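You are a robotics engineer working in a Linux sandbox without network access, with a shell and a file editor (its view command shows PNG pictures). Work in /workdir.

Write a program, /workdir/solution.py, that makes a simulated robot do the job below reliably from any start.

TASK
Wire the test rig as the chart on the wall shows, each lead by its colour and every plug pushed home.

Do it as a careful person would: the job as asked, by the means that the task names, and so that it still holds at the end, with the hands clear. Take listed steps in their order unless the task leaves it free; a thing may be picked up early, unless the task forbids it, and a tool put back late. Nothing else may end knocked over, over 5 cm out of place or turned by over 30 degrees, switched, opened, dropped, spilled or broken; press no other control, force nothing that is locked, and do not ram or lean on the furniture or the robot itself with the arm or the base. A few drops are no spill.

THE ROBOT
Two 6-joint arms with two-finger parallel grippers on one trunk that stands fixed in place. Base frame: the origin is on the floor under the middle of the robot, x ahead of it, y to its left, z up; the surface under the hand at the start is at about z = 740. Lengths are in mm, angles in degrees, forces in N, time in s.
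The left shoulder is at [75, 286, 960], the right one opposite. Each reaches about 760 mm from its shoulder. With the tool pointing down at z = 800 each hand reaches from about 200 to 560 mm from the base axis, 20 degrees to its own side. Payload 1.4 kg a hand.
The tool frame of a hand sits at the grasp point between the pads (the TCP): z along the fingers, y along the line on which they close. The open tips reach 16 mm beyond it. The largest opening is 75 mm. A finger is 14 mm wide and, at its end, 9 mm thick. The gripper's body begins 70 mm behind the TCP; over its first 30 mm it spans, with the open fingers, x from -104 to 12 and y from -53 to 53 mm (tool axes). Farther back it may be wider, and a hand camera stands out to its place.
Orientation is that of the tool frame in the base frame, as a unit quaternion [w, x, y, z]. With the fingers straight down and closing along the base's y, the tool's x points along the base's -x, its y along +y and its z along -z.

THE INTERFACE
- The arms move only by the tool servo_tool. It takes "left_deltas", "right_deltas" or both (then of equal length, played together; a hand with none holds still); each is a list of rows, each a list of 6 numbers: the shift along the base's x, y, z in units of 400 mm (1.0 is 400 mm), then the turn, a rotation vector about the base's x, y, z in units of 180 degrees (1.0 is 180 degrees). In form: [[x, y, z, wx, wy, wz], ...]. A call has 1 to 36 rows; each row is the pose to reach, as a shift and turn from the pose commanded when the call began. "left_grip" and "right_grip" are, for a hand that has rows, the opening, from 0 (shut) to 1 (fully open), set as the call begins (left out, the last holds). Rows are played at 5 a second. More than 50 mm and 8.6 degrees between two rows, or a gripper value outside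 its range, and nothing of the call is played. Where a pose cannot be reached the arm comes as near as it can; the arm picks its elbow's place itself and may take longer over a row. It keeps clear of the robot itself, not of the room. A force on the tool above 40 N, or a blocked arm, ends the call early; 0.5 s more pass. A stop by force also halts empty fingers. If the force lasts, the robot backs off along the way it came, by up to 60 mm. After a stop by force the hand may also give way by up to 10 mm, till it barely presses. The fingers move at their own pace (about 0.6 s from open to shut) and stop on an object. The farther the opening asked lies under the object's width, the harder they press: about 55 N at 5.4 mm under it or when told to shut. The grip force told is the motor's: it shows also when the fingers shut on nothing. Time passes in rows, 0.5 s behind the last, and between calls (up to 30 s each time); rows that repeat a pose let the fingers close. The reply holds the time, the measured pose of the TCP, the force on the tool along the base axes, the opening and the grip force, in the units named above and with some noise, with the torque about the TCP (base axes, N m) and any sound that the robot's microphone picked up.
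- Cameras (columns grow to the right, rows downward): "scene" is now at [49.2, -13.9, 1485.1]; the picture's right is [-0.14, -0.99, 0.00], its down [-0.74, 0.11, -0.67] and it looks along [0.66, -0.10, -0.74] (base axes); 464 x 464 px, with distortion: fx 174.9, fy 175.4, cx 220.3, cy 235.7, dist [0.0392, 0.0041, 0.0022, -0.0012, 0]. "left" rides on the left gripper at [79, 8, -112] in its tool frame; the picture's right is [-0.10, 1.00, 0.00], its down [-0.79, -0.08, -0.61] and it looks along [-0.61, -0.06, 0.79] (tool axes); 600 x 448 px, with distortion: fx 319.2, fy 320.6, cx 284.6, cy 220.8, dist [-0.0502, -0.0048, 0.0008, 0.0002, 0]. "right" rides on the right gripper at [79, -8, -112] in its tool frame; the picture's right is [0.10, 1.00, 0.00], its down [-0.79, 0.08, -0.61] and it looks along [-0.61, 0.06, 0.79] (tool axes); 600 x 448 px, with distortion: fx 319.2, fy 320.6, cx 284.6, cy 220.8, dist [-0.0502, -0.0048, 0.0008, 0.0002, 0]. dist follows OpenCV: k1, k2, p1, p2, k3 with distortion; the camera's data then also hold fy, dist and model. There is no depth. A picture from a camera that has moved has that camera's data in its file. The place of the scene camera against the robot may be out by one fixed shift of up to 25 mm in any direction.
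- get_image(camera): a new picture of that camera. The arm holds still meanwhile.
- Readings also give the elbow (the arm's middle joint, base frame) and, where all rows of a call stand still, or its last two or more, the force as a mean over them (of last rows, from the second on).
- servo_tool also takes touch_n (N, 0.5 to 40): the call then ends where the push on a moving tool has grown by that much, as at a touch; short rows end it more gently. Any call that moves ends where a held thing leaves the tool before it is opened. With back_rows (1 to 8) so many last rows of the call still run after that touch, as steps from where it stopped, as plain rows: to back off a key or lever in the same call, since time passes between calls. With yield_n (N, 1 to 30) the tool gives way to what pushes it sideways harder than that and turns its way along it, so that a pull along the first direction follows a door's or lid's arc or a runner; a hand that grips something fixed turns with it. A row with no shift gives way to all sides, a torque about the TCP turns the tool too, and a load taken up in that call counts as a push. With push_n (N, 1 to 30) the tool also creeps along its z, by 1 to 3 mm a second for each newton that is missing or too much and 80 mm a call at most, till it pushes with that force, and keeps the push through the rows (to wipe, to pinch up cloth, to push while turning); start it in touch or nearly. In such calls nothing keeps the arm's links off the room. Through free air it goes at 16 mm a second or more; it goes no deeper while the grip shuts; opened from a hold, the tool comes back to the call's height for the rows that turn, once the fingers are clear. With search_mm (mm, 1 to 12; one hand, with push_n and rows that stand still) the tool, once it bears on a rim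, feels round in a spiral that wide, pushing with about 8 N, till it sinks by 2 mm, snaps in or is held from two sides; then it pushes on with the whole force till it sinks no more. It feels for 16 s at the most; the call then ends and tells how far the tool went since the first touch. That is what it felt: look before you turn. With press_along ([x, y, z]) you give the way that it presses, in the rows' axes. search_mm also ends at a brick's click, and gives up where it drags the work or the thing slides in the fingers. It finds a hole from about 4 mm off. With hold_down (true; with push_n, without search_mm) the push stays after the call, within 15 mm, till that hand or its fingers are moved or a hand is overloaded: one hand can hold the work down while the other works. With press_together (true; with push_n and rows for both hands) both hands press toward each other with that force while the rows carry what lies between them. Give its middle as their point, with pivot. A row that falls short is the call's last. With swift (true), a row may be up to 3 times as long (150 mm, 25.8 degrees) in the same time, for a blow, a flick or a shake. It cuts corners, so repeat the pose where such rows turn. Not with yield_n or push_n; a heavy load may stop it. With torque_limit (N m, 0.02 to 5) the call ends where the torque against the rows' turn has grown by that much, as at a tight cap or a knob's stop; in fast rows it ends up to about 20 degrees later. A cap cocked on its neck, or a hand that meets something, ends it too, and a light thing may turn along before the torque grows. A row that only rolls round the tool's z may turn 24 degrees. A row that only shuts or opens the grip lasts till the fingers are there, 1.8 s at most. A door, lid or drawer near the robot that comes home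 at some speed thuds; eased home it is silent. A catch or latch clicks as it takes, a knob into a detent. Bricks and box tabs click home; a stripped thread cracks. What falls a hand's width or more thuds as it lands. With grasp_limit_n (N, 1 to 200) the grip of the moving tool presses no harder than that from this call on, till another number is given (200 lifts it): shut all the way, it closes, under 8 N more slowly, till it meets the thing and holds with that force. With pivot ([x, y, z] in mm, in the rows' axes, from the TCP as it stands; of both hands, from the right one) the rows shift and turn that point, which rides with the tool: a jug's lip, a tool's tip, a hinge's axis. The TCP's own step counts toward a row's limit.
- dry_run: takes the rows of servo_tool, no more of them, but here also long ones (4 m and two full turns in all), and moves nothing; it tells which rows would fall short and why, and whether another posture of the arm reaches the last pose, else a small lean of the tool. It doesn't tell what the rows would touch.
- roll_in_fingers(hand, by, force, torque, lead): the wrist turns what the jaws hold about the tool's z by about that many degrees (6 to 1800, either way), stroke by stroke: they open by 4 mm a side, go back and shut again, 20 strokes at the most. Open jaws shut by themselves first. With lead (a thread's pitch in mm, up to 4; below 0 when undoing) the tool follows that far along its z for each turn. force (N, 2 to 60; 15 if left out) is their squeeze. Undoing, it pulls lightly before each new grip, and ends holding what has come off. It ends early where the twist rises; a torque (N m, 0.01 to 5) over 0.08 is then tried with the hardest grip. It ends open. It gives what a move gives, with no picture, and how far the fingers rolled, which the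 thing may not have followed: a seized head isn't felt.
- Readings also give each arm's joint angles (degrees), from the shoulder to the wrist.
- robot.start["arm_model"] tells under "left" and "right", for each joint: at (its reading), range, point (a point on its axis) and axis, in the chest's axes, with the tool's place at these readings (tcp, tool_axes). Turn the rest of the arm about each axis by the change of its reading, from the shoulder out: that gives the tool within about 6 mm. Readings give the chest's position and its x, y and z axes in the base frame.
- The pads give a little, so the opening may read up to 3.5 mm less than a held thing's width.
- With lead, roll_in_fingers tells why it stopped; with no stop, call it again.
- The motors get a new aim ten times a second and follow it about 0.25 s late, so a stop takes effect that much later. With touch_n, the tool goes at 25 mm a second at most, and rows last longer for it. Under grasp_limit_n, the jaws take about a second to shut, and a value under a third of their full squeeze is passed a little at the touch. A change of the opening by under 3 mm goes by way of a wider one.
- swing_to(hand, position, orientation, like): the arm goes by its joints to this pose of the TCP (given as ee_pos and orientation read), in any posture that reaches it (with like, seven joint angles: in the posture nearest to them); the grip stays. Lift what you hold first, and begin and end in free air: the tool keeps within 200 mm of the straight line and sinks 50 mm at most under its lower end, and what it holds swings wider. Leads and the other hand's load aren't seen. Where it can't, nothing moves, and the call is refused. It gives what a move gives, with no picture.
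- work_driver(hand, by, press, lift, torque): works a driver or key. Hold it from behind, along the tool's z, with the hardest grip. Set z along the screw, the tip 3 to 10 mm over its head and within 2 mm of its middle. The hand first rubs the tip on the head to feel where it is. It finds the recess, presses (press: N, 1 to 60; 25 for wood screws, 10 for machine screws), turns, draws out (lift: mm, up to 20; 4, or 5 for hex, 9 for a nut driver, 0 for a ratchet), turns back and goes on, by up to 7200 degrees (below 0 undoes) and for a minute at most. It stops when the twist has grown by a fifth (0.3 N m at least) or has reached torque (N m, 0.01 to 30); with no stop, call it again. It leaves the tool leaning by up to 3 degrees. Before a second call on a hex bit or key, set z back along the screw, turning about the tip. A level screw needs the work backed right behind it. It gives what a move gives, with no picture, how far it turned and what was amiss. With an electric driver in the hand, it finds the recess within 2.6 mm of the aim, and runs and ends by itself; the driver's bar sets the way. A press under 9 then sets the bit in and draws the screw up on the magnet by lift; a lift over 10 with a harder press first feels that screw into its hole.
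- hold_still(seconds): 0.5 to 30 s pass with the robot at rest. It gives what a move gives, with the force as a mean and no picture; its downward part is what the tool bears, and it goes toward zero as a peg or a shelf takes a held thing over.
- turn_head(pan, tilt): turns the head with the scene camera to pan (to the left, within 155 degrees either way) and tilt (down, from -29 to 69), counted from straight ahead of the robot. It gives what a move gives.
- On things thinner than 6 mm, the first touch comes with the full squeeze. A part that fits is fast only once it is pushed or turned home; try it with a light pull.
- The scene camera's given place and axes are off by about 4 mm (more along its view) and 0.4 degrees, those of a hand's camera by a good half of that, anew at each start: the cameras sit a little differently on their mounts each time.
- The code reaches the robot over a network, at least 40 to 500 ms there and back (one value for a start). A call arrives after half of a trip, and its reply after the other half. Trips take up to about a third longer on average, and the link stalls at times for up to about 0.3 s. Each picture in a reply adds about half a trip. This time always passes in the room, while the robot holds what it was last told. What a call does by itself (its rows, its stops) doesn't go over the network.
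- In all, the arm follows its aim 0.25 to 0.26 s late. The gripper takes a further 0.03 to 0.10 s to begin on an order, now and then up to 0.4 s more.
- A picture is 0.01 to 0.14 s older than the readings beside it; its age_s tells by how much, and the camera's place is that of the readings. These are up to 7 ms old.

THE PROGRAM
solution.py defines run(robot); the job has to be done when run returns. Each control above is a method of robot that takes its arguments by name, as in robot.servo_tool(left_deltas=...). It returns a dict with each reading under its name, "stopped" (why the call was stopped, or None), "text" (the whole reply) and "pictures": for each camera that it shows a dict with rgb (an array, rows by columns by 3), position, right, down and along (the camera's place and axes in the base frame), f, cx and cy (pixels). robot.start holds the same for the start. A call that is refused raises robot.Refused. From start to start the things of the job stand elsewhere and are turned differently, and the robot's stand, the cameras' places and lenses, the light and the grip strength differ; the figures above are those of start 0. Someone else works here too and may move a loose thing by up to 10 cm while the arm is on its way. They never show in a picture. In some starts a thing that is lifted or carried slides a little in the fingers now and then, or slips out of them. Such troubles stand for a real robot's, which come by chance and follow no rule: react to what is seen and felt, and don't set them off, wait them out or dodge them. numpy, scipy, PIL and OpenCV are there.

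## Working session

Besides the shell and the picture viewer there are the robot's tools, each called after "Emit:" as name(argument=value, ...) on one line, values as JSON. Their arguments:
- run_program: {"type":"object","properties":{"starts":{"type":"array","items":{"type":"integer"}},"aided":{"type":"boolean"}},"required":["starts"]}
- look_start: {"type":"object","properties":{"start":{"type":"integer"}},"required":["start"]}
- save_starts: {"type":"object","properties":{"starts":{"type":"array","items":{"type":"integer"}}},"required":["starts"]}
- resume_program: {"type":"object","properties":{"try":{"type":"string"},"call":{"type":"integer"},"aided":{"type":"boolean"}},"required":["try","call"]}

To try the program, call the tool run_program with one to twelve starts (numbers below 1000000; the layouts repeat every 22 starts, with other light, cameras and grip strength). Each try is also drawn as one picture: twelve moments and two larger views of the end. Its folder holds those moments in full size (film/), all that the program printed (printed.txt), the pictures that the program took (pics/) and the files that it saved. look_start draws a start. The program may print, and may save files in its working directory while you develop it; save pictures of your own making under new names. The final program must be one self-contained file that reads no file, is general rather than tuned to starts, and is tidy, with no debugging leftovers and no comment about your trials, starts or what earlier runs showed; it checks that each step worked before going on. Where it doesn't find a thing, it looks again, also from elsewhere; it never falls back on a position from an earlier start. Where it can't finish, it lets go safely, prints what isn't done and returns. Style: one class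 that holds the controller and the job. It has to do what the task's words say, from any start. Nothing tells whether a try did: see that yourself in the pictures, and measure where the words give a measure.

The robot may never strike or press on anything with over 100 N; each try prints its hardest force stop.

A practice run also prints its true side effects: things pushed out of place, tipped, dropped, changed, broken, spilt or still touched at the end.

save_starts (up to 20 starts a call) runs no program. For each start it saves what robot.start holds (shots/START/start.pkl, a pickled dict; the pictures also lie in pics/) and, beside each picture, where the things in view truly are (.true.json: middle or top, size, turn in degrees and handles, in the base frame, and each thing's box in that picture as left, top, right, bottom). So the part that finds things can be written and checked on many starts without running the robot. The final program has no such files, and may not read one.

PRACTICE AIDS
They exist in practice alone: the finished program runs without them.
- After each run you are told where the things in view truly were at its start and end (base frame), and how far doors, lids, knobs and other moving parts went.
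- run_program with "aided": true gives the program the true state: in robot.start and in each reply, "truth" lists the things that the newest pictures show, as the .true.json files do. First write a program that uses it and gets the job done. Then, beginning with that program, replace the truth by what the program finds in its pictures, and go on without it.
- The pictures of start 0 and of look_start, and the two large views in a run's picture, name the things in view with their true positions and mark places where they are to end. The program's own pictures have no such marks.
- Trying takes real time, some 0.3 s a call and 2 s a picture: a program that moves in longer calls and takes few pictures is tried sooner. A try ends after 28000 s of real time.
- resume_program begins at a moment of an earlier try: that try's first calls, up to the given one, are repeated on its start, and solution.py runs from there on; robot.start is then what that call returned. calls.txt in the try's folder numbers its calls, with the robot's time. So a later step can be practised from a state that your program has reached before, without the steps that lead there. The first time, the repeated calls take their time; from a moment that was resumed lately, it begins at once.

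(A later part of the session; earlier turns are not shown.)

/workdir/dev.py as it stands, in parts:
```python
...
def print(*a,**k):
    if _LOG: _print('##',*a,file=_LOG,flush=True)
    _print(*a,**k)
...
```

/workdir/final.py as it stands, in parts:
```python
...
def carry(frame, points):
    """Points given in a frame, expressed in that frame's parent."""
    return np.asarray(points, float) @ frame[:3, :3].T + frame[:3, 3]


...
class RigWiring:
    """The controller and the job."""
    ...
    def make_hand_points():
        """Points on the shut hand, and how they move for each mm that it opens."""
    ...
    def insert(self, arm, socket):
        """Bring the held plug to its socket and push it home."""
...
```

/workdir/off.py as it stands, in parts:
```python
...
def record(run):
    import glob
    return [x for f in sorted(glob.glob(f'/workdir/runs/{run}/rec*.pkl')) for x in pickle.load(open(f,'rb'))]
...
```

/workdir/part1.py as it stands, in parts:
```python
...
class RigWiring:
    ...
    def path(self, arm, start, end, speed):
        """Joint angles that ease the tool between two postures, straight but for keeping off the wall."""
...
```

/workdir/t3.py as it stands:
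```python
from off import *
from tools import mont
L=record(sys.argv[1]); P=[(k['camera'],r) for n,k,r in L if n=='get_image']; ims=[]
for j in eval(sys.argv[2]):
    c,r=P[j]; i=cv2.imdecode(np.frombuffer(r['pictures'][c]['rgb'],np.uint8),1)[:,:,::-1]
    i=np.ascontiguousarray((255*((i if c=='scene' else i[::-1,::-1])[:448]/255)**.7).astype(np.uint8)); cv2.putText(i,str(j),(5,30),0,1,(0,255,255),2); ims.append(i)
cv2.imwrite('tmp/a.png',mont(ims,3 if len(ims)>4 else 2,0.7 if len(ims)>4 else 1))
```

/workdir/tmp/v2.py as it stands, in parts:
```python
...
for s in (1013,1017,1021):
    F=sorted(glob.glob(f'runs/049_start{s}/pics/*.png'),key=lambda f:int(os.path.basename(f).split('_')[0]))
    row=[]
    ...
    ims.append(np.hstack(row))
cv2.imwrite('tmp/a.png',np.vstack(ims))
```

Emit:
run_program(starts=[2002,2004,2006,2008,2010,2012,2014,2016,2018,2020,2022], aided=false)

```text
start 2002: the program ran to its end; ended at 906 s after 375 calls; force stops 0; side effects: none; picture: runs/051_start2002/film.png
truly, at the start (base frame, mm): red lead middle [342.0, 127.0, 743.0]; red plug middle [334.0, 302.0, 746.0], turned 2.0 degrees; red plug middle [350.0, -47.0, 746.0], turned -178.0 degrees; yellow lead middle [383.0, 130.0, 743.0]; yellow plug middle [369.0, 306.0, 746.0], turned 5.0 degrees; yellow plug middle [397.0, -46.0, 746.0], turned -175.0 degrees; blue lead middle [479.0, 110.0, 743.0]; blue plug middle [479.0, 286.0, 746.0], turned 0.0 degrees; blue plug middle [478.0, -67.0, 746.0], turned 180.0 degrees; green lead middle [313.0, -274.0, 743.0]; green plug middle [295.0, -98.0, 746.0], turned 6.0 degrees; green plug middle [330.0, -450.0, 746.0], turned -174.0 degrees; white lead middle [394.0, -335.0, 743.0]; white plug middle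 [411.0, -161.0, 746.0], turned -6.0 degrees; white plug middle [377.0, -509.0, 746.0], turned 174.0 degrees; purple lead middle [457.0, -314.0, 743.0]
truly, at the end (base frame, mm): red lead middle [475.0, 145.0, 772.0]; red plug middle [544.0, 272.0, 782.0], turned -90.0 degrees; red plug middle [543.0, 21.0, 783.0], turned -91.0 degrees; yellow lead middle [482.0, 60.0, 774.0]; yellow plug middle [545.0, 190.0, 782.0], turned -90.0 degrees; yellow plug middle [545.0, -60.0, 782.0], turned -91.0 degrees; blue lead middle [455.0, 47.0, 762.0]; blue plug middle [545.0, 108.0, 782.0], turned -90.0 degrees; blue plug middle [545.0, -20.0, 782.0], turned -90.0 degrees; green lead middle [458.0, -224.0, 765.0]; green plug middle [545.0, -140.0, 782.0], turned -89.0 degrees; green plug middle [545.0, -308.0, 782.0], turned -91.0 degrees; white lead middle [466.0, -287.0, 766.0]; white plug middle [543.0, -180.0, 782.0], turned -89.0 degrees; white plug middle [544.0, -390.0, 782.0], turned -90.0 degrees; purple lead middle [479.0, -345.0, 766.0]
All plugs are home.

start 2004: the program ran to its end; ended at 867 s after 392 calls; force stops 0; side effects: none; picture: runs/051_start2004/film.png
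truly, at the start (base frame, mm): red lead middle [259.0, 123.0, 743.0]; red plug middle [268.0, 297.0, 746.0], turned -3.0 degrees; red plug middle [249.0, -52.0, 746.0], turned 177.0 degrees; yellow lead middle [406.0, 112.0, 743.0]; yellow plug middle [447.0, 284.0, 746.0], turned -12.0 degrees; yellow plug middle [362.0, -58.0, 746.0], turned 166.0 degrees; blue lead middle [425.0, 128.0, 743.0]; blue plug middle [405.0, 302.0, 746.0], turned 6.0 degrees; blue plug middle [450.0, -47.0, 746.0], turned -173.0 degrees; green lead middle [268.0, -301.0, 743.0]; green plug middle [251.0, -125.0, 746.0], turned 5.0 degrees; green plug middle [284.0, -477.0, 746.0], turned -175.0 degrees; white lead middle [362.0, -317.0, 743.0]; white plug middle [369.0, -142.0, 746.0], turned -2.0 degrees; white plug middle [354.0, -491.0, 746.0], turned 178.0 degrees; purple lead middle [443.0, -307.0, 743.0]
truly, at the end (base frame, mm): red lead middle [427.0, 146.0, 772.0]; red plug middle [494.0, 272.0, 782.0], turned -90.0 degrees; red plug middle [494.0, 20.0, 782.0], turned -90.0 degrees; yellow lead middle [428.0, 66.0, 768.0]; yellow plug middle [495.0, 190.0, 782.0], turned -90.0 degrees; yellow plug middle [495.0, -59.0, 782.0], turned -92.0 degrees; blue lead middle [405.0, 49.0, 762.0]; blue plug middle [495.0, 108.0, 782.0], turned -90.0 degrees; blue plug middle [495.0, -19.0, 782.0], turned -91.0 degrees; green lead middle [408.0, -224.0, 764.0]; green plug middle [495.0, -140.0, 782.0], turned -89.0 degrees; green plug middle [495.0, -307.0, 782.0], turned -91.0 degrees; white lead middle [416.0, -288.0, 764.0]; white plug middle [493.0, -180.0, 782.0], turned -90.0 degrees; white plug middle [494.0, -390.0, 782.0], turned -90.0 degrees; purple lead middle [430.0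, -347.0, 768.0]
All plugs are home.

start 2006: the program ran to its end; ended at 734 s after 378 calls; force stops 0; side effects: none; picture: runs/051_start2006/film.png
truly, at the start (base frame, mm): red lead middle [295.0, 68.0, 743.0]; red plug middle [267.0, 241.0, 746.0], turned 9.0 degrees; red plug middle [323.0, -104.0, 746.0], turned -171.0 degrees; yellow lead middle [357.0, 83.0, 743.0]; yellow plug middle [354.0, 260.0, 746.0], turned 1.0 degrees; yellow plug middle [360.0, -93.0, 746.0], turned -179.0 degrees; blue lead middle [414.0, 93.0, 743.0]; blue plug middle [425.0, 269.0, 746.0], turned -4.0 degrees; blue plug middle [403.0, -83.0, 746.0], turned 176.0 degrees; green lead middle [277.0, -340.0, 743.0]; green plug middle [248.0, -166.0, 746.0], turned 9.0 degrees; green plug middle [306.0, -514.0, 746.0], turned -171.0 degrees; white lead middle [352.0, -343.0, 743.0]; white plug middle [343.0, -169.0, 746.0], turned 3.0 degrees; white plug middle [361.0, -517.0, 746.0], turned -177.0 degrees; purple lead middle [445.0, -332.0, 743.0]
truly, at the end (base frame, mm): red lead middle [425.0, 96.0, 771.0]; red plug middle [494.0, 222.0, 782.0], turned -90.0 degrees; red plug middle [494.0, -30.0, 782.0], turned -91.0 degrees; yellow lead middle [432.0, 11.0, 773.0]; yellow plug middle [495.0, 140.0, 782.0], turned -90.0 degrees; yellow plug middle [495.0, -110.0, 783.0], turned -90.0 degrees; blue lead middle [406.0, -2.0, 761.0]; blue plug middle [495.0, 59.0, 782.0], turned -91.0 degrees; blue plug middle [495.0, -70.0, 782.0], turned -90.0 degrees; green lead middle [408.0, -274.0, 766.0]; green plug middle [495.0, -190.0, 782.0], turned -89.0 degrees; green plug middle [495.0, -358.0, 782.0], turned -91.0 degrees; white lead middle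 [416.0, -337.0, 766.0]; white plug middle [493.0, -230.0, 782.0], turned -89.0 degrees; white plug middle [493.0, -440.0, 782.0], turned -91.0 degrees; purple lead middle [429.0, -396.0, 767.0]
All plugs are home.

start 2008: the program ran to its end; ended at 969 s after 455 calls; force stops 0; side effects: none; picture: runs/051_start2008/film.png
truly, at the start (base frame, mm): red lead middle [207.0, 88.0, 743.0]; red plug middle [210.0, 262.0, 746.0], turned -1.0 degrees; red plug middle [204.0, -87.0, 746.0], turned 179.0 degrees; yellow lead middle [282.0, 65.0, 743.0]; yellow plug middle [269.0, 241.0, 746.0], turned 4.0 degrees; yellow plug middle [295.0, -111.0, 746.0], turned -176.0 degrees; blue lead middle [340.0, 82.0, 743.0]; blue plug middle [325.0, 258.0, 746.0], turned 5.0 degrees; blue plug middle [355.0, -94.0, 746.0], turned -175.0 degrees; green lead middle [211.0, -357.0, 743.0]; green plug middle [196.0, -181.0, 746.0], turned 5.0 degrees; green plug middle [225.0, -533.0, 746.0], turned -175.0 degrees; white lead middle [303.0, -402.0, 743.0]; white plug middle [311.0, -228.0, 746.0], turned -2.0 degrees; white plug middle [296.0, -576.0, 746.0], turned 178.0 degrees; purple lead middle [380.0, -396.0, 743.0]
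truly, at the end (base frame, mm): red lead middle [377.0, 95.0, 772.0]; red plug middle [444.0, 222.0, 781.0], turned -91.0 degrees; red plug middle [444.0, -30.0, 782.0], turned -90.0 degrees; yellow lead middle [377.0, 14.0, 770.0]; yellow plug middle [445.0, 140.0, 782.0], turned -89.0 degrees; yellow plug middle [445.0, -110.0, 782.0], turned -90.0 degrees; blue lead middle [355.0, -3.0, 760.0]; blue plug middle [445.0, 58.0, 782.0], turned -90.0 degrees; blue plug middle [445.0, -70.0, 781.0], turned -90.0 degrees; green lead middle [358.0, -274.0, 764.0]; green plug middle [445.0, -190.0, 782.0], turned -90.0 degrees; green plug middle [445.0, -358.0, 782.0], turned -91.0 degrees; white lead middle [366.0, -336.0, 764.0]; white plug middle [443.0, -230.0, 782.0], turned -90.0 degrees; white plug middle [443.0, -439.0, 782.0], turned -91.0 degrees; purple lead middle [379.0, -397.0, 766.0]
All plugs are home.

start 2010: the program ran to its end; ended at 1258 s after 653 calls; force stops 0; side effects: none; picture: runs/051_start2010/film.png
truly, at the start (base frame, mm): red lead middle [269.0, -11.0, 743.0]; red plug middle [239.0, 161.0, 746.0], turned 10.0 degrees; red plug middle [300.0, -183.0, 746.0], turned -170.0 degrees; yellow lead middle [400.0, 81.0, 744.0]; yellow plug middle [461.0, 245.0, 746.0], turned -16.0 degrees; yellow plug middle [355.0, -87.0, 746.0], turned 174.0 degrees; blue lead middle [426.0, 86.0, 743.0]; blue plug middle [401.0, 262.0, 746.0], turned 1.0 degrees; blue plug middle [448.0, -90.0, 746.0], turned -177.0 degrees; green lead middle [276.0, -389.0, 743.0]; green plug middle [252.0, -214.0, 746.0], turned 8.0 degrees; green plug middle [300.0, -564.0, 746.0], turned -172.0 degrees; white lead middle [456.0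, -357.0, 743.0]; white plug middle [438.0, -183.0, 746.0], turned 6.0 degrees; white plug middle [473.0, -530.0, 746.0], turned -174.0 degrees; purple lead middle [408.0, -302.0, 743.0]
truly, at the end (base frame, mm): red lead middle [427.0, 96.0, 773.0]; red plug middle [493.0, 222.0, 782.0], turned -90.0 degrees; red plug middle [494.0, -30.0, 783.0], turned -91.0 degrees; yellow lead middle [427.0, 16.0, 769.0]; yellow plug middle [495.0, 140.0, 782.0], turned -90.0 degrees; yellow plug middle [495.0, -109.0, 783.0], turned -91.0 degrees; blue lead middle [405.0, 0.0, 761.0]; blue plug middle [495.0, 58.0, 782.0], turned -90.0 degrees; blue plug middle [495.0, -70.0, 782.0], turned -90.0 degrees; green lead middle [408.0, -274.0, 766.0]; green plug middle [495.0, -190.0, 783.0], turned -89.0 degrees; green plug middle [495.0, -357.0, 782.0], turned -91.0 degrees; white lead middle [416.0, -332.0, 769.0]; white plug middle [493.0, -230.0, 782.0], turned 90.0 degrees; white plug middle [494.0, -440.0, 782.0], turned 90.0 degrees; purple lead middle [429.0, -396.0, 761.0]
white plug for CAMERA: the white plug did not go into CAMERA
white plug for USB: the white plug does not come to lie well
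All plugs are home.

start 2012: the program ran to its end; ended at 1246 s after 595 calls; force stops 0; side effects: none; picture: runs/051_start2012/film.png
truly, at the start (base frame, mm): red lead middle [250.0, 184.0, 743.0]; red plug middle [248.0, 359.0, 746.0], turned 1.0 degrees; red plug middle [251.0, 9.0, 746.0], turned -179.0 degrees; yellow lead middle [292.0, 175.0, 743.0]; yellow plug middle [281.0, 350.0, 746.0], turned 4.0 degrees; yellow plug middle [304.0, -2.0, 746.0], turned -176.0 degrees; blue lead middle [391.0, 59.0, 743.0]; blue plug middle [364.0, 233.0, 746.0], turned 9.0 degrees; blue plug middle [418.0, -116.0, 746.0], turned -171.0 degrees; green lead middle [217.0, -279.0, 743.0]; green plug middle [245.0, -104.0, 746.0], turned -9.0 degrees; white lead middle [372.0, -187.0, 744.0]; white plug middle [347.0, -14.0, 746.0], turned 12.0 degrees; white plug middle [417.0, -356.0, 746.0], turned -168.0 degrees; purple lead middle [388.0, -287.0, 743.0]; purple plug middle [370.0, -111.0, 746.0], turned 6.0 degrees
truly, at the end (base frame, mm): red lead middle [377.0, 196.0, 769.0]; red plug middle [443.0, 322.0, 781.0], turned -89.0 degrees; red plug middle [444.0, 70.0, 782.0], turned -90.0 degrees; yellow lead middle [376.0, 115.0, 772.0]; yellow plug middle [445.0, 240.0, 782.0], turned -90.0 degrees; yellow plug middle [446.0, -10.0, 782.0], turned -90.0 degrees; blue lead middle [355.0, 97.0, 761.0]; blue plug middle [445.0, 158.0, 782.0], turned -90.0 degrees; blue plug middle [445.0, 30.0, 782.0], turned -90.0 degrees; green lead middle [363.0, -191.0, 762.0]; green plug middle [446.0, -258.0, 782.0], turned -90.0 degrees; green plug middle [445.0, -90.0, 783.0], turned -89.0 degrees; white lead middle [367.0, -236.0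, 760.0]; white plug middle [443.0, -130.0, 782.0], turned -89.0 degrees; white plug middle [444.0, -340.0, 782.0], turned -90.0 degrees; purple lead middle [382.0, -296.0, 762.0]
All plugs are home.

start 2014: the program ran to its end; ended at 778 s after 402 calls; force stops 0; side effects: none; picture: runs/051_start2014/film.png
truly, at the start (base frame, mm): red lead middle [312.0, 125.0, 743.0]; red plug middle [326.0, 299.0, 746.0], turned -5.0 degrees; red plug middle [298.0, -50.0, 746.0], turned 175.0 degrees; yellow lead middle [364.0, 155.0, 743.0]; yellow plug middle [364.0, 331.0, 746.0], turned 0.0 degrees; yellow plug middle [364.0, -22.0, 746.0], turned -180.0 degrees; blue lead middle [416.0, 148.0, 743.0]; blue plug middle [422.0, 325.0, 746.0], turned -2.0 degrees; blue plug middle [411.0, -28.0, 746.0], turned 178.0 degrees; green lead middle [342.0, -291.0, 743.0]; green plug middle [346.0, -115.0, 746.0], turned -1.0 degrees; green plug middle [339.0, -468.0, 746.0], turned 179.0 degrees; white lead middle [449.0, -264.0, 743.0]; white plug middle [394.0, -99.0, 746.0], turned 19.0 degrees; white plug middle [506.0, -429.0, 746.0], turned -161.0 degrees; purple lead middle [451.0, -184.0, 743.0]
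truly, at the end (base frame, mm): red lead middle [477.0, 196.0, 772.0]; red plug middle [544.0, 322.0, 782.0], turned -89.0 degrees; red plug middle [544.0, 70.0, 783.0], turned -91.0 degrees; yellow lead middle [476.0, 115.0, 772.0]; yellow plug middle [545.0, 240.0, 782.0], turned -90.0 degrees; yellow plug middle [545.0, -10.0, 782.0], turned -90.0 degrees; blue lead middle [455.0, 97.0, 761.0]; blue plug middle [545.0, 158.0, 782.0], turned -90.0 degrees; blue plug middle [545.0, 30.0, 783.0], turned -91.0 degrees; green lead middle [458.0, -175.0, 762.0]; green plug middle [545.0, -91.0, 783.0], turned -88.0 degrees; green plug middle [545.0, -258.0, 782.0], turned -90.0 degrees; white lead middle [476.0, -248.0, 771.0]; white plug middle [543.0, -130.0, 782.0], turned -88.0 degrees; white plug middle [543.0, -340.0, 782.0], turned -91.0 degrees; purple lead middle [480.0, -296.0, 762.0]
All plugs are home.

start 2016: the program ran to its end; ended at 938 s after 441 calls; force stops 0; side effects: none; picture: runs/051_start2016/film.png
truly, at the start (base frame, mm): red lead middle [199.0, 175.0, 743.0]; red plug middle [211.0, 349.0, 746.0], turned -4.0 degrees; red plug middle [186.0, 1.0, 746.0], turned 176.0 degrees; yellow lead middle [360.0, 115.0, 744.0]; yellow plug middle [312.0, 285.0, 746.0], turned 16.0 degrees; yellow plug middle [408.0, -55.0, 746.0], turned -164.0 degrees; blue lead middle [371.0, 163.0, 743.0]; blue plug middle [387.0, 339.0, 746.0], turned -5.0 degrees; blue plug middle [354.0, -11.0, 746.0], turned 177.0 degrees; green lead middle [240.0, -270.0, 743.0]; green plug middle [228.0, -93.0, 746.0], turned 4.0 degrees; green plug middle [252.0, -445.0, 746.0], turned -176.0 degrees; white lead middle [306.0, -232.0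, 743.0]; white plug middle [304.0, -57.0, 746.0], turned 1.0 degrees; white plug middle [309.0, -406.0, 746.0], turned -179.0 degrees; purple lead middle [351.0, -294.0, 743.0]
truly, at the end (base frame, mm): red lead middle [377.0, 195.0, 770.0]; red plug middle [443.0, 322.0, 781.0], turned -90.0 degrees; red plug middle [444.0, 70.0, 782.0], turned -90.0 degrees; yellow lead middle [377.0, 115.0, 769.0]; yellow plug middle [445.0, 240.0, 782.0], turned -90.0 degrees; yellow plug middle [445.0, -9.0, 782.0], turned -92.0 degrees; blue lead middle [357.0, 104.0, 761.0]; blue plug middle [445.0, 158.0, 782.0], turned -90.0 degrees; blue plug middle [445.0, 31.0, 782.0], turned -91.0 degrees; green lead middle [359.0, -175.0, 764.0]; green plug middle [446.0, -90.0, 782.0], turned -90.0 degrees; green plug middle [445.0, -258.0, 782.0], turned -89.0 degrees; white lead middle [366.0, -237.0, 764.0]; white plug middle [444.0, -130.0, 782.0], turned -90.0 degrees; white plug middle [444.0, -340.0, 782.0], turned -90.0 degrees; purple lead middle [379.0, -297.0, 767.0]
All plugs are home.

start 2018: the program ran to its end; ended at 922 s after 500 calls; force stops 2, the hardest at 40 N; side effects: none; picture: runs/051_start2018/film.png
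truly, at the start (base frame, mm): red lead middle [207.0, 85.0, 743.0]; red plug middle [219.0, 259.0, 746.0], turned -4.0 degrees; red plug middle [194.0, -90.0, 746.0], turned 176.0 degrees; yellow lead middle [290.0, 142.0, 743.0]; yellow plug middle [313.0, 316.0, 746.0], turned -7.0 degrees; yellow plug middle [267.0, -34.0, 746.0], turned 173.0 degrees; blue lead middle [399.0, 124.0, 743.0]; blue plug middle [410.0, 300.0, 746.0], turned -4.0 degrees; blue plug middle [387.0, -52.0, 746.0], turned 176.0 degrees; green lead middle [230.0, -343.0, 743.0]; green plug middle [243.0, -167.0, 746.0], turned -4.0 degrees; white lead middle [365.0, -236.0, 744.0]; white plug middle [317.0, -69.0, 746.0], turned 16.0 degrees; white plug middle [415.0, -403.0, 747.0], turned -163.0 degrees; purple lead middle [382.0, -319.0, 743.0]; purple plug middle [382.0, -144.0, 746.0], turned 1.0 degrees
truly, at the end (base frame, mm): red lead middle [377.0, 145.0, 771.0]; red plug middle [443.0, 272.0, 781.0], turned -91.0 degrees; red plug middle [444.0, 20.0, 782.0], turned -91.0 degrees; yellow lead middle [376.0, 65.0, 771.0]; yellow plug middle [445.0, 190.0, 782.0], turned -89.0 degrees; yellow plug middle [445.0, -59.0, 782.0], turned -91.0 degrees; blue lead middle [355.0, 47.0, 762.0]; blue plug middle [445.0, 108.0, 782.0], turned -91.0 degrees; blue plug middle [445.0, -20.0, 782.0], turned -90.0 degrees; green lead middle [359.0, -225.0, 764.0]; green plug middle [445.0, -140.0, 782.0], turned -89.0 degrees; green plug middle [446.0, -308.0, 782.0], turned -90.0 degrees; white lead middle [367.0, -287.0, 763.0]; white plug middle [443.0, -180.0, 782.0], turned -89.0 degrees; white plug middle [444.0, -390.0, 782.0], turned -91.0 degrees; purple lead middle [381.0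, -347.0, 762.0]
While leaning the hand: the arm was stopped: stopped in row 6 (right hand): the force on the tool passed its limit at 40 N (the readings are from after the stop); the commanded pose is now the measured one
green plug for SERVO: the fingers did not shut on the green plug alone
While leaning the hand: the arm was stopped: stopped in row 6 (right hand): the force on the tool passed its limit at 40 N (the readings are from after the stop); the commanded pose is now the measured one
green plug for SERVO: the fingers did not shut on the green plug alone
All plugs are home.

start 2020: the program ran to its end; ended at 1046 s after 521 calls; force stops 0; side effects: none; picture: runs/051_start2020/film.png
truly, at the start (base frame, mm): red lead middle [309.0, -20.0, 743.0]; red plug middle [314.0, 154.0, 746.0], turned -2.0 degrees; red plug middle [304.0, -195.0, 746.0], turned 178.0 degrees; yellow lead middle [342.0, 63.0, 743.0]; yellow plug middle [333.0, 239.0, 746.0], turned 3.0 degrees; yellow plug middle [350.0, -114.0, 746.0], turned -177.0 degrees; blue lead middle [462.0, -39.0, 743.0]; blue plug middle [453.0, 138.0, 746.0], turned 3.0 degrees; blue plug middle [472.0, -215.0, 746.0], turned -177.0 degrees; green lead middle [270.0, -325.0, 743.0]; green plug middle [244.0, -150.0, 746.0], turned 8.0 degrees; green plug middle [295.0, -500.0, 746.0], turned -172.0 degrees; white lead middle [396.0, -384.0, 743.0]; white plug middle [355.0, -215.0, 746.0], turned 11.0 degrees; white plug middle [442.0, -553.0, 746.0], turned -166.0 degrees; purple lead middle [397.0, -291.0, 743.0]
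truly, at the end (base frame, mm): red lead middle [427.0, 96.0, 772.0]; red plug middle [493.0, 222.0, 783.0], turned -89.0 degrees; red plug middle [493.0, -29.0, 783.0], turned -92.0 degrees; yellow lead middle [426.0, 16.0, 772.0]; yellow plug middle [495.0, 140.0, 782.0], turned -90.0 degrees; yellow plug middle [495.0, -109.0, 782.0], turned -92.0 degrees; blue lead middle [405.0, -2.0, 761.0]; blue plug middle [495.0, 58.0, 782.0], turned -90.0 degrees; blue plug middle [495.0, -70.0, 782.0], turned -90.0 degrees; green lead middle [409.0, -274.0, 762.0]; green plug middle [495.0, -190.0, 781.0], turned -90.0 degrees; green plug middle [495.0, -358.0, 782.0], turned -91.0 degrees; white lead middle [426.0, -340.0, 762.0]; white plug middle [493.0, -230.0, 783.0], turned -90.0 degrees; white plug middle [493.0, -440.0, 782.0], turned -90.0 degrees; purple lead middle [432.0, -395.0, 762.0]
white plug for CAMERA: the fingers did not shut on the white plug alone
All plugs are home.

start 2022: the program ran to its end; ended at 1055 s after 466 calls; force stops 0; side effects: none; picture: runs/051_start2022/film.png
truly, at the start (base frame, mm): red lead middle [241.0, 193.0, 743.0]; red plug middle [252.0, 368.0, 746.0], turned -4.0 degrees; red plug middle [230.0, 19.0, 746.0], turned 176.0 degrees; yellow lead middle [194.0, 86.0, 743.0]; yellow plug middle [204.0, 262.0, 746.0], turned -3.0 degrees; blue lead middle [324.0, 154.0, 743.0]; blue plug middle [345.0, 329.0, 746.0], turned -7.0 degrees; blue plug middle [302.0, -22.0, 746.0], turned 173.0 degrees; green lead middle [240.0, -246.0, 743.0]; green plug middle [254.0, -70.0, 746.0], turned -5.0 degrees; green plug middle [226.0, -422.0, 746.0], turned 175.0 degrees; white lead middle [333.0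, -187.0, 743.0]; white plug middle [345.0, -13.0, 746.0], turned -4.0 degrees; white plug middle [321.0, -361.0, 746.0], turned 176.0 degrees; purple lead middle [407.0, -185.0, 743.0]; purple plug middle [410.0, -8.0, 746.0], turned -1.0 degrees
truly, at the end (base frame, mm): red lead middle [377.0, 196.0, 772.0]; red plug middle [443.0, 322.0, 783.0], turned -89.0 degrees; red plug middle [444.0, 70.0, 782.0], turned -90.0 degrees; yellow lead middle [377.0, 114.0, 773.0]; yellow plug middle [445.0, 240.0, 782.0], turned -90.0 degrees; yellow plug middle [445.0, -10.0, 782.0], turned -91.0 degrees; blue lead middle [355.0, 98.0, 762.0]; blue plug middle [445.0, 158.0, 782.0], turned -90.0 degrees; blue plug middle [445.0, 30.0, 782.0], turned -90.0 degrees; green lead middle [359.0, -176.0, 763.0]; green plug middle [445.0, -90.0, 782.0], turned -88.0 degrees; green plug middle [446.0, -258.0, 782.0], turned -90.0 degrees; white lead middle [366.0, -237.0, 763.0]; white plug middle [443.0, -130.0, 781.0], turned -89.0 degrees; white plug middle [443.0, -340.0, 782.0], turned -91.0 degrees; purple lead middle [379.0, -296.0, 766.0]
All plugs are home.
```

```bash
cd /workdir && cat > v1.py <<'E'
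# crops of the last side views of given sockets: v1.py RUNPREFIX
import sys,glob,json,cv2,numpy as np,os
def crop(f,name,label):
    im=cv2.imread(f); im=(255*(im[::-1,::-1]/255)**.7).astype(np.uint8)
    b,g,r=[np.log(im[...,k].astype(float)+6) for k in range(3)]
    m=((r-g>0.25)&(b-g>0.35)) if name!='BAT' else ((r-g>0.7)&(b-g<0.3))
    m[:250]=0; m[400:]=0; m[:,:150]=0; m[:,480:]=0
    t=cv2.distanceTransform(m.astype(np.uint8),cv2.DIST_L2,5)
    y,x=np.unravel_index(t.argmax(),t.shape); y=int(np.clip(y,40,400)); x=int(np.clip(x,55,540))
    c=cv2.resize(im[y-35:y+35,x-50:x+50],None,fx=2,fy=2,interpolation=cv2.INTER_CUBIC)
    cv2.putText(c,label+' '+name,(3,14),0,0.5,(0,255,255),1); return c,t.max()
rows=[]
for d in sorted(glob.glob(f'runs/{sys.argv[1]}_*')):
    F=sorted(glob.glob(d+'/pics/*.png'),key=lambda f:int(os.path.basename(f).split('_')[0])); s=d.split('start')[1]
    first=next((k for k in range(-12,-17,-1) if crop(F[k],'SPK',s)[1]>5),-12)
    snd=max((crop(F[k],'SND',s) for k in range(first+3,-8)),key=lambda c:c[1])
    rows.append(np.hstack([crop(F[first],'SPK',s)[0],snd[0],crop(F[-1],'BAT',s)[0]]))
if len(rows)%2: rows.append(np.zeros_like(rows[0]))
cv2.imwrite('tmp/a.png',np.vstack([np.hstack(rows[i:i+2]) for i in range(0,len(rows),2)]))
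E
python v1.py 051 && python - <<'E'
import glob,cv2,numpy as np,os
F=sorted(glob.glob('runs/051_start2010/pics/*.png'),key=lambda f:int(os.path.basename(f).split('_')[0]))
row=[]
for k in (-12,-11,-9,-8,-7,-6):
    im=cv2.imread(F[k]); im=(255*(im[::-1,::-1]/255)**.7).astype(np.uint8)[170:380,150:480].copy(); cv2.putText(im,f'{k}',(3,14),0,0.5,(0,255,255),1); row.append(im)
cv2.imwrite('tmp/b.png',np.vstack([np.hstack(row[:3]),np.hstack(row[3:])]))
E
```

```text
(no output)
```

View /workdir/tmp/a.png

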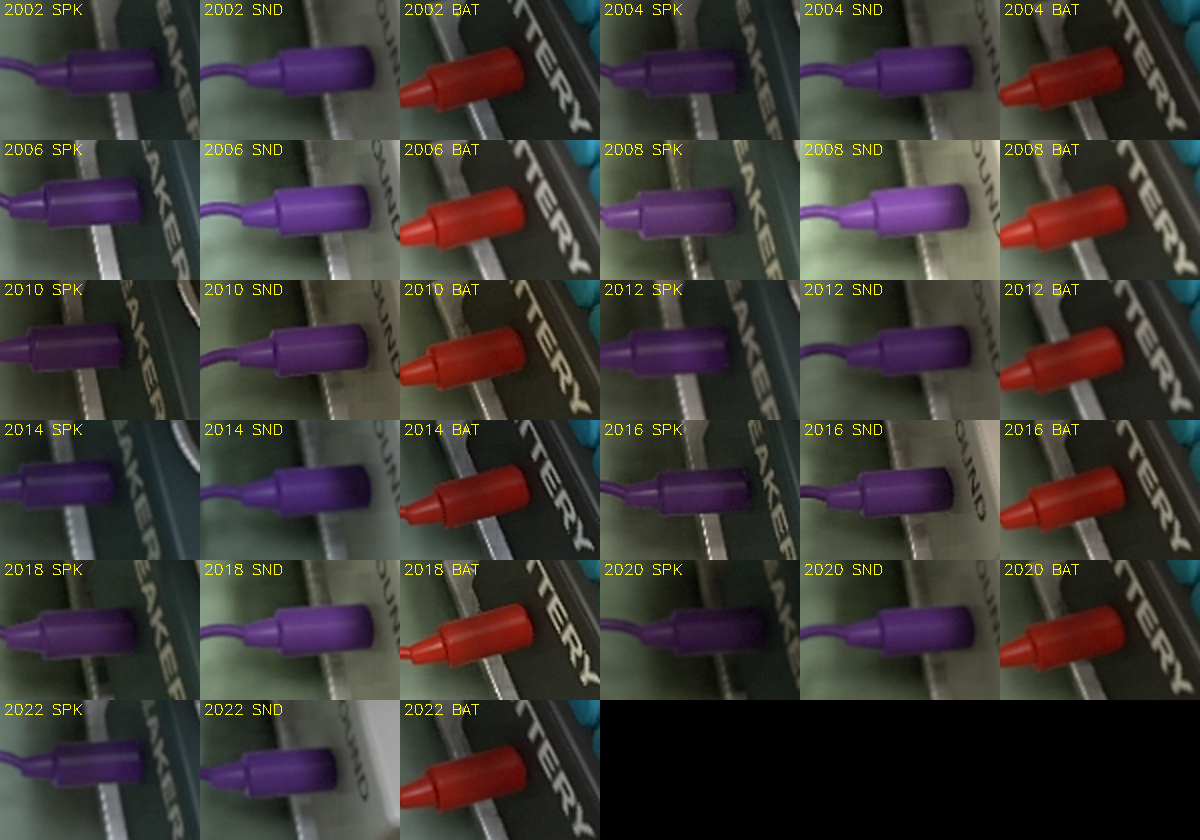

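View /workdir/tmp/b.png

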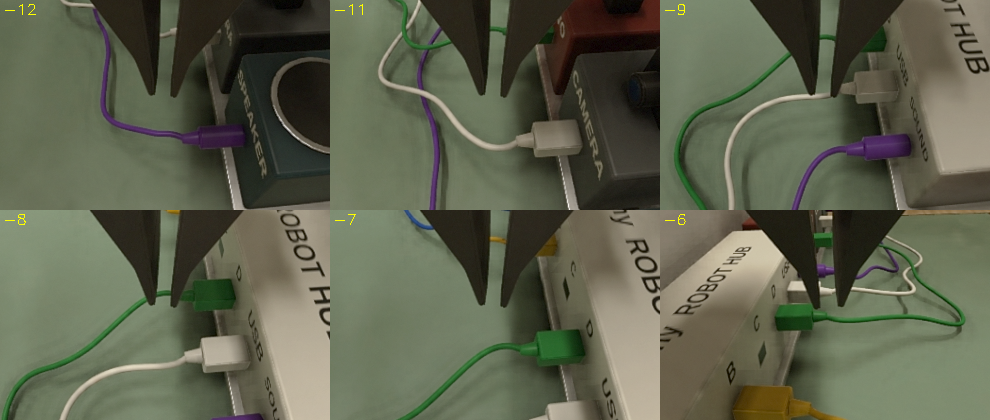

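```bash
cd /workdir
cat > tmp/q4.py <<'E'
import glob,re,numpy as np,pickle,sys
sys.path.insert(0,'.')
from off import record
from scipy.spatial.transform import Rotation as R
import final as F
pts,spread=F.RigWiring.make_hand_points()
for f in sorted(glob.glob('runs/04[1478]*/log.txt')+glob.glob('runs/050*/log.txt')+glob.glob('runs/03[45]*/log.txt')):
    L=open(f).read().split('\n'); rec=None
    for i,l in enumerate(L):
        if '=====' in l: job=' '.join(l.split('=====')[1].split()[:2])
        if 'While leaning' in l and '40 N' in l:
            n=int([m for m in L[:i] if re.match(r' *\d+/',m)][-1].split('/')[0])
            rec=rec or record(f[5:-8])
            j=next(j for j in range(n,n+4) if rec[j][2].get('stopped'))
            name,k,r=rec[j]; h='left' if 'left_deltas' in k else 'right'
            p=[x for x in rec[:j] if x[0]=='servo_tool'][-1][2]
            def P(r):
                w,x,y,z=r[h+'_orientation']; T=np.eye(4); T[:3,:3]=R.from_quat([x,y,z,w]).as_matrix(); T[:3,3]=r[h+'_ee_pos']; return T
            T=P(r); q=F.carry(T,pts+r[h+'_grip_width']*spread); gap=np.min(q[:,0]+3*np.maximum(np.abs(q[:,2]-824)-36,0))-167
            print(f[5:-8],job,'row',r['stopped'].split('row ')[1][:2],'of',len(k[h+'_deltas']),'F before',p[h+'_ft_force'],'after',r[h+'_ft_force'],'tilt %.0f->%.0f'%(np.degrees(np.arccos(-P(p)[2,2])),np.degrees(np.arccos(-T[2,2]))),'stand %.0f'%gap,'|',L[i-1][9:75].strip())
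E
python tmp/q4.py | cut -c1-230
```

```text
034_start107 red BATTERY row 5  of 6 F before [0.5, 1.1, 2.7] after [-1.4, -1.3, 0.7] tilt 45->45 stand 37 | at [-148.1 398.6 -37.0] 77 0.87 miss [-1.2 -0.8 3.9]
041_start143 red BATTERY row 5  of 6 F before [0.7, 1.1, 2.1] after [-0.5, 0.1, 0.7] tilt 44->44 stand 27 | at [-120.8 371.2 -36.5] 41 0.87 miss [2.7 -1.4 4.6]
048_start239 red POWER row 5  of 6 F before [-3.8, 4.6, 12.4] after [0.1, 1.2, 0.3] tilt 42->43 stand 33 | at [-120.5 118.4 -36.0] -39 0.84 miss [-4.2 0.3 -0.4]
048_start283 green SERVO row 11 of 13 F before [-0.4, -0.4, -0.2] after [-0.5, 0.2, -0.4] tilt 16->41 stand 42 | hover ('[-148.7 -225.5 -36.2]', -87, '[0.92 0.90]')
048_start305 red POWER row 5  of 6 F before [-3.6, 4.8, 13.7] after [-0.8, 0.6, 0.7] tilt 42->42 stand 40 | at [-118.3 118.3 -36.0] -38 0.86 miss [-4.1 -0.4 -0.8]
050_start314 green D row 5  of 6 F before [0.9, 1.9, 2.6] after [-0.5, 0.1, 2.3] tilt 45->45 stand 23 | at [-119.3 -38.7 -36.3] 41 0.96 miss [3.9 0.1 4.0]
```

```bash
cd /workdir && for r in 050_start324 048_start258 048_start252; do echo $r; awk '/===== green SERVO/{p=1} /## green/{if(p){print; exit}} p' runs/$r/log.txt | cut -c1-125 | grep -v "seen\|=====" | tail -11; done; python t3.py 050_start324 "$(awk '/===== green SERVO/{p=1} /## green/{if(p){exit}} p' runs/050_start324/log.txt | tail -1 | sed 's/.*\/ *\([0-9]*\) .*/[\1-4,\1-2,\1-1,\1]/' | cut -c1-40)"
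```

```text
050_start324
 354/ 95 taking green right [-3 12 24] ('to', '[-150 -208]', -60, True)
 356/ 96   hover ('[-240.0 -420.6 -36.8]', -92, '[1.12 0.69]')
 358/ 97   at [-239.4 -420.7 -36.6] -93 0.77 miss [1.9 -0.5 14.3]
 360/ 98   at [-239.0 -421.2 -36.5] -94 0.77 miss [0.9 0.2 1.9]
 361/ 98   width 16.1 53.8
 366/ 99   hover ('[-146.3 -211.0 -35.5]', -40, '[1.11 0.79]')
 368/100   at [-147.0 -211.6 -38.2] -41 0.65 miss [2.1 4.5 6.9]
 370/101   at [-146.9 -211.3 -37.8] -41 0.54 miss [0.6 -1.9 2.3]
 372/101   width 1.5 54.5
## green plug for SERVO: the fingers did not shut on the green plug alone
048_start258
 342/ 95 taking green right [-3 12 24] ('to', '[-150 -208]', -60, True)
 344/ 96   hover ('[-241.2 -420.8 -36.4]', -94, '[1.11 0.69]')
 346/ 97   at [-241.1 -420.7 -36.4] -95 0.72 miss [-1.0 -0.2 14.0]
 348/ 98   at [-241.8 -421.0 -35.8] -94 0.73 miss [-0.9 0.6 -0.5]
 349/ 98   width 15.8 54.3
 354/ 99   hover ('[-143.4 -214.1 -36.3]', -35, '[1.04 0.65]')
 356/100   at [-143.2 -213.9 -36.3] -34 0.47 miss [2.4 2.9 3.3]
 357/100   width 0.9 54.0
## green plug for SERVO: the fingers did not shut on the green plug alone
048_start252
 242/ 71   drawn 1.5
 249/ 73 taking green right [0 0 0] ('to', '[-150 -238]', -60, True)
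 251/ 74   hover ('[-167.1 -322.4 -37.5]', -132, '[1.09 0.82]')
 253/ 75   at [-166.8 -322.1 -37.6] -133 0.75 miss [1.1 -2.5 12.4]
 255/ 76   at [-166.6 -322.7 -38.9] -133 0.66 miss [0.3 -2.7 0.3]
 256/ 76   width 15.4 49.5
 261/ 77   hover ('[-144.8 -256.8 -35.4]', -86, '[0.65 0.31]')
 263/ 78   at [-144.9 -256.5 -36.9] -87 0.43 miss [-1.7 2.1 5.8]
 265/ 79   at [-145.8 -257.0 -37.3] -86 0.47 miss [2.3 -3.4 -1.2]
 267/ 79   width 1.0 49.3
## green plug for SERVO: the fingers did not shut on the green plug alone
```

View /workdir/tmp/a.png

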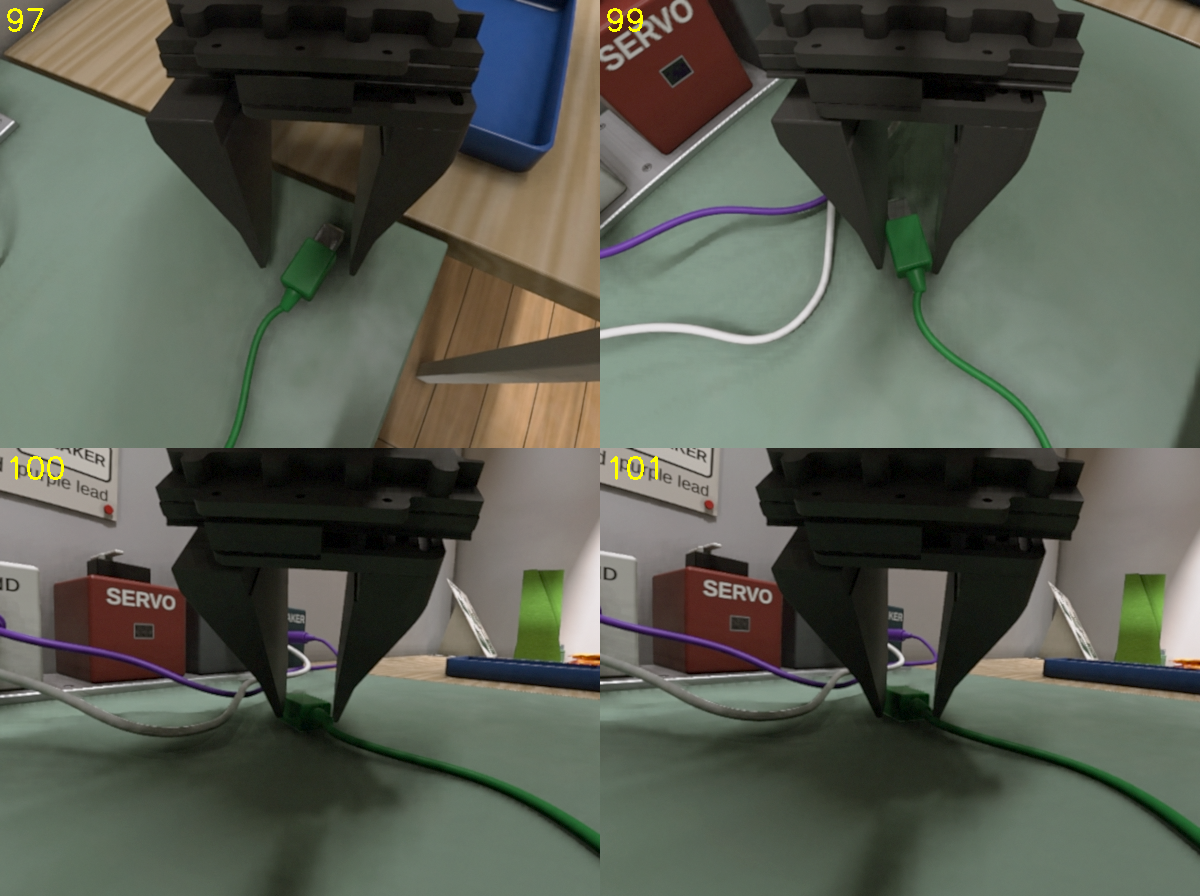

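```bash
cd /workdir && ls && cmp solution.py final.py && cmp solution.py old/final_051.py && wc solution.py
```

```text
an1.py
an2.py
armfit.py
ba.py
ba2.py
ba3.py
base.py
col.py
dev.py
ed.py
fcal.py
fin.py
final.py
fing.py
jam1.py
job1.py
job2.py
job2b.py
job2c.py
job3.py
job4.py
job5.py
job6.py
job7.py
job8.py
job9.py
kin.py
lg.sh
main_dev.py
mk.sh
mos.py
off.py
off2.py
old
part1.py
part2.py
pics
res.py
runs
s1.py
shots
solution.py
start0
t1.py
t10.py
t11.py
t12.py
t13.py
t14.py
t15.py
t16.py
t17.py
t18.py
t19.py
t2.py
t20.py
t21.py
t22.py
t23.py
t24.py
t25.py
t26.py
t27.py
t28.py
t29.py
t3.py
t30.py
t31.py
t32.py
t33.py
t34.py
t35.py
t36.py
t37.py
t38.py
t39.py
t4.py
t40.py
t41.py
t42.py
t43.py
t44.py
t45.py
t46.py
t47.py
t48.py
t49.py
t5.py
t50.py
t51.py
t52.py
t53.py
t54.py
t55.py
t56.py
t57.py
t6.py
t60.py
t61.py
t62.py
t63.py
t7.py
t70.py
t71.py
t72.py
t73.py
t74.py
t75.py
t76.py
t77.py
t78.py
t79.py
t8.py
t80.py
t81.py
t82.py
t83.py
t84.py
t85.py
t86.py
t87.py
t88.py
t89.py
t9.py
t90.py
t91.py
t92.py
t93.py
t94.py
t95.py
t96.py
t97.py
tmp
tools.py
v.sh
v1.py
  1940  12768 103418 solution.py
```

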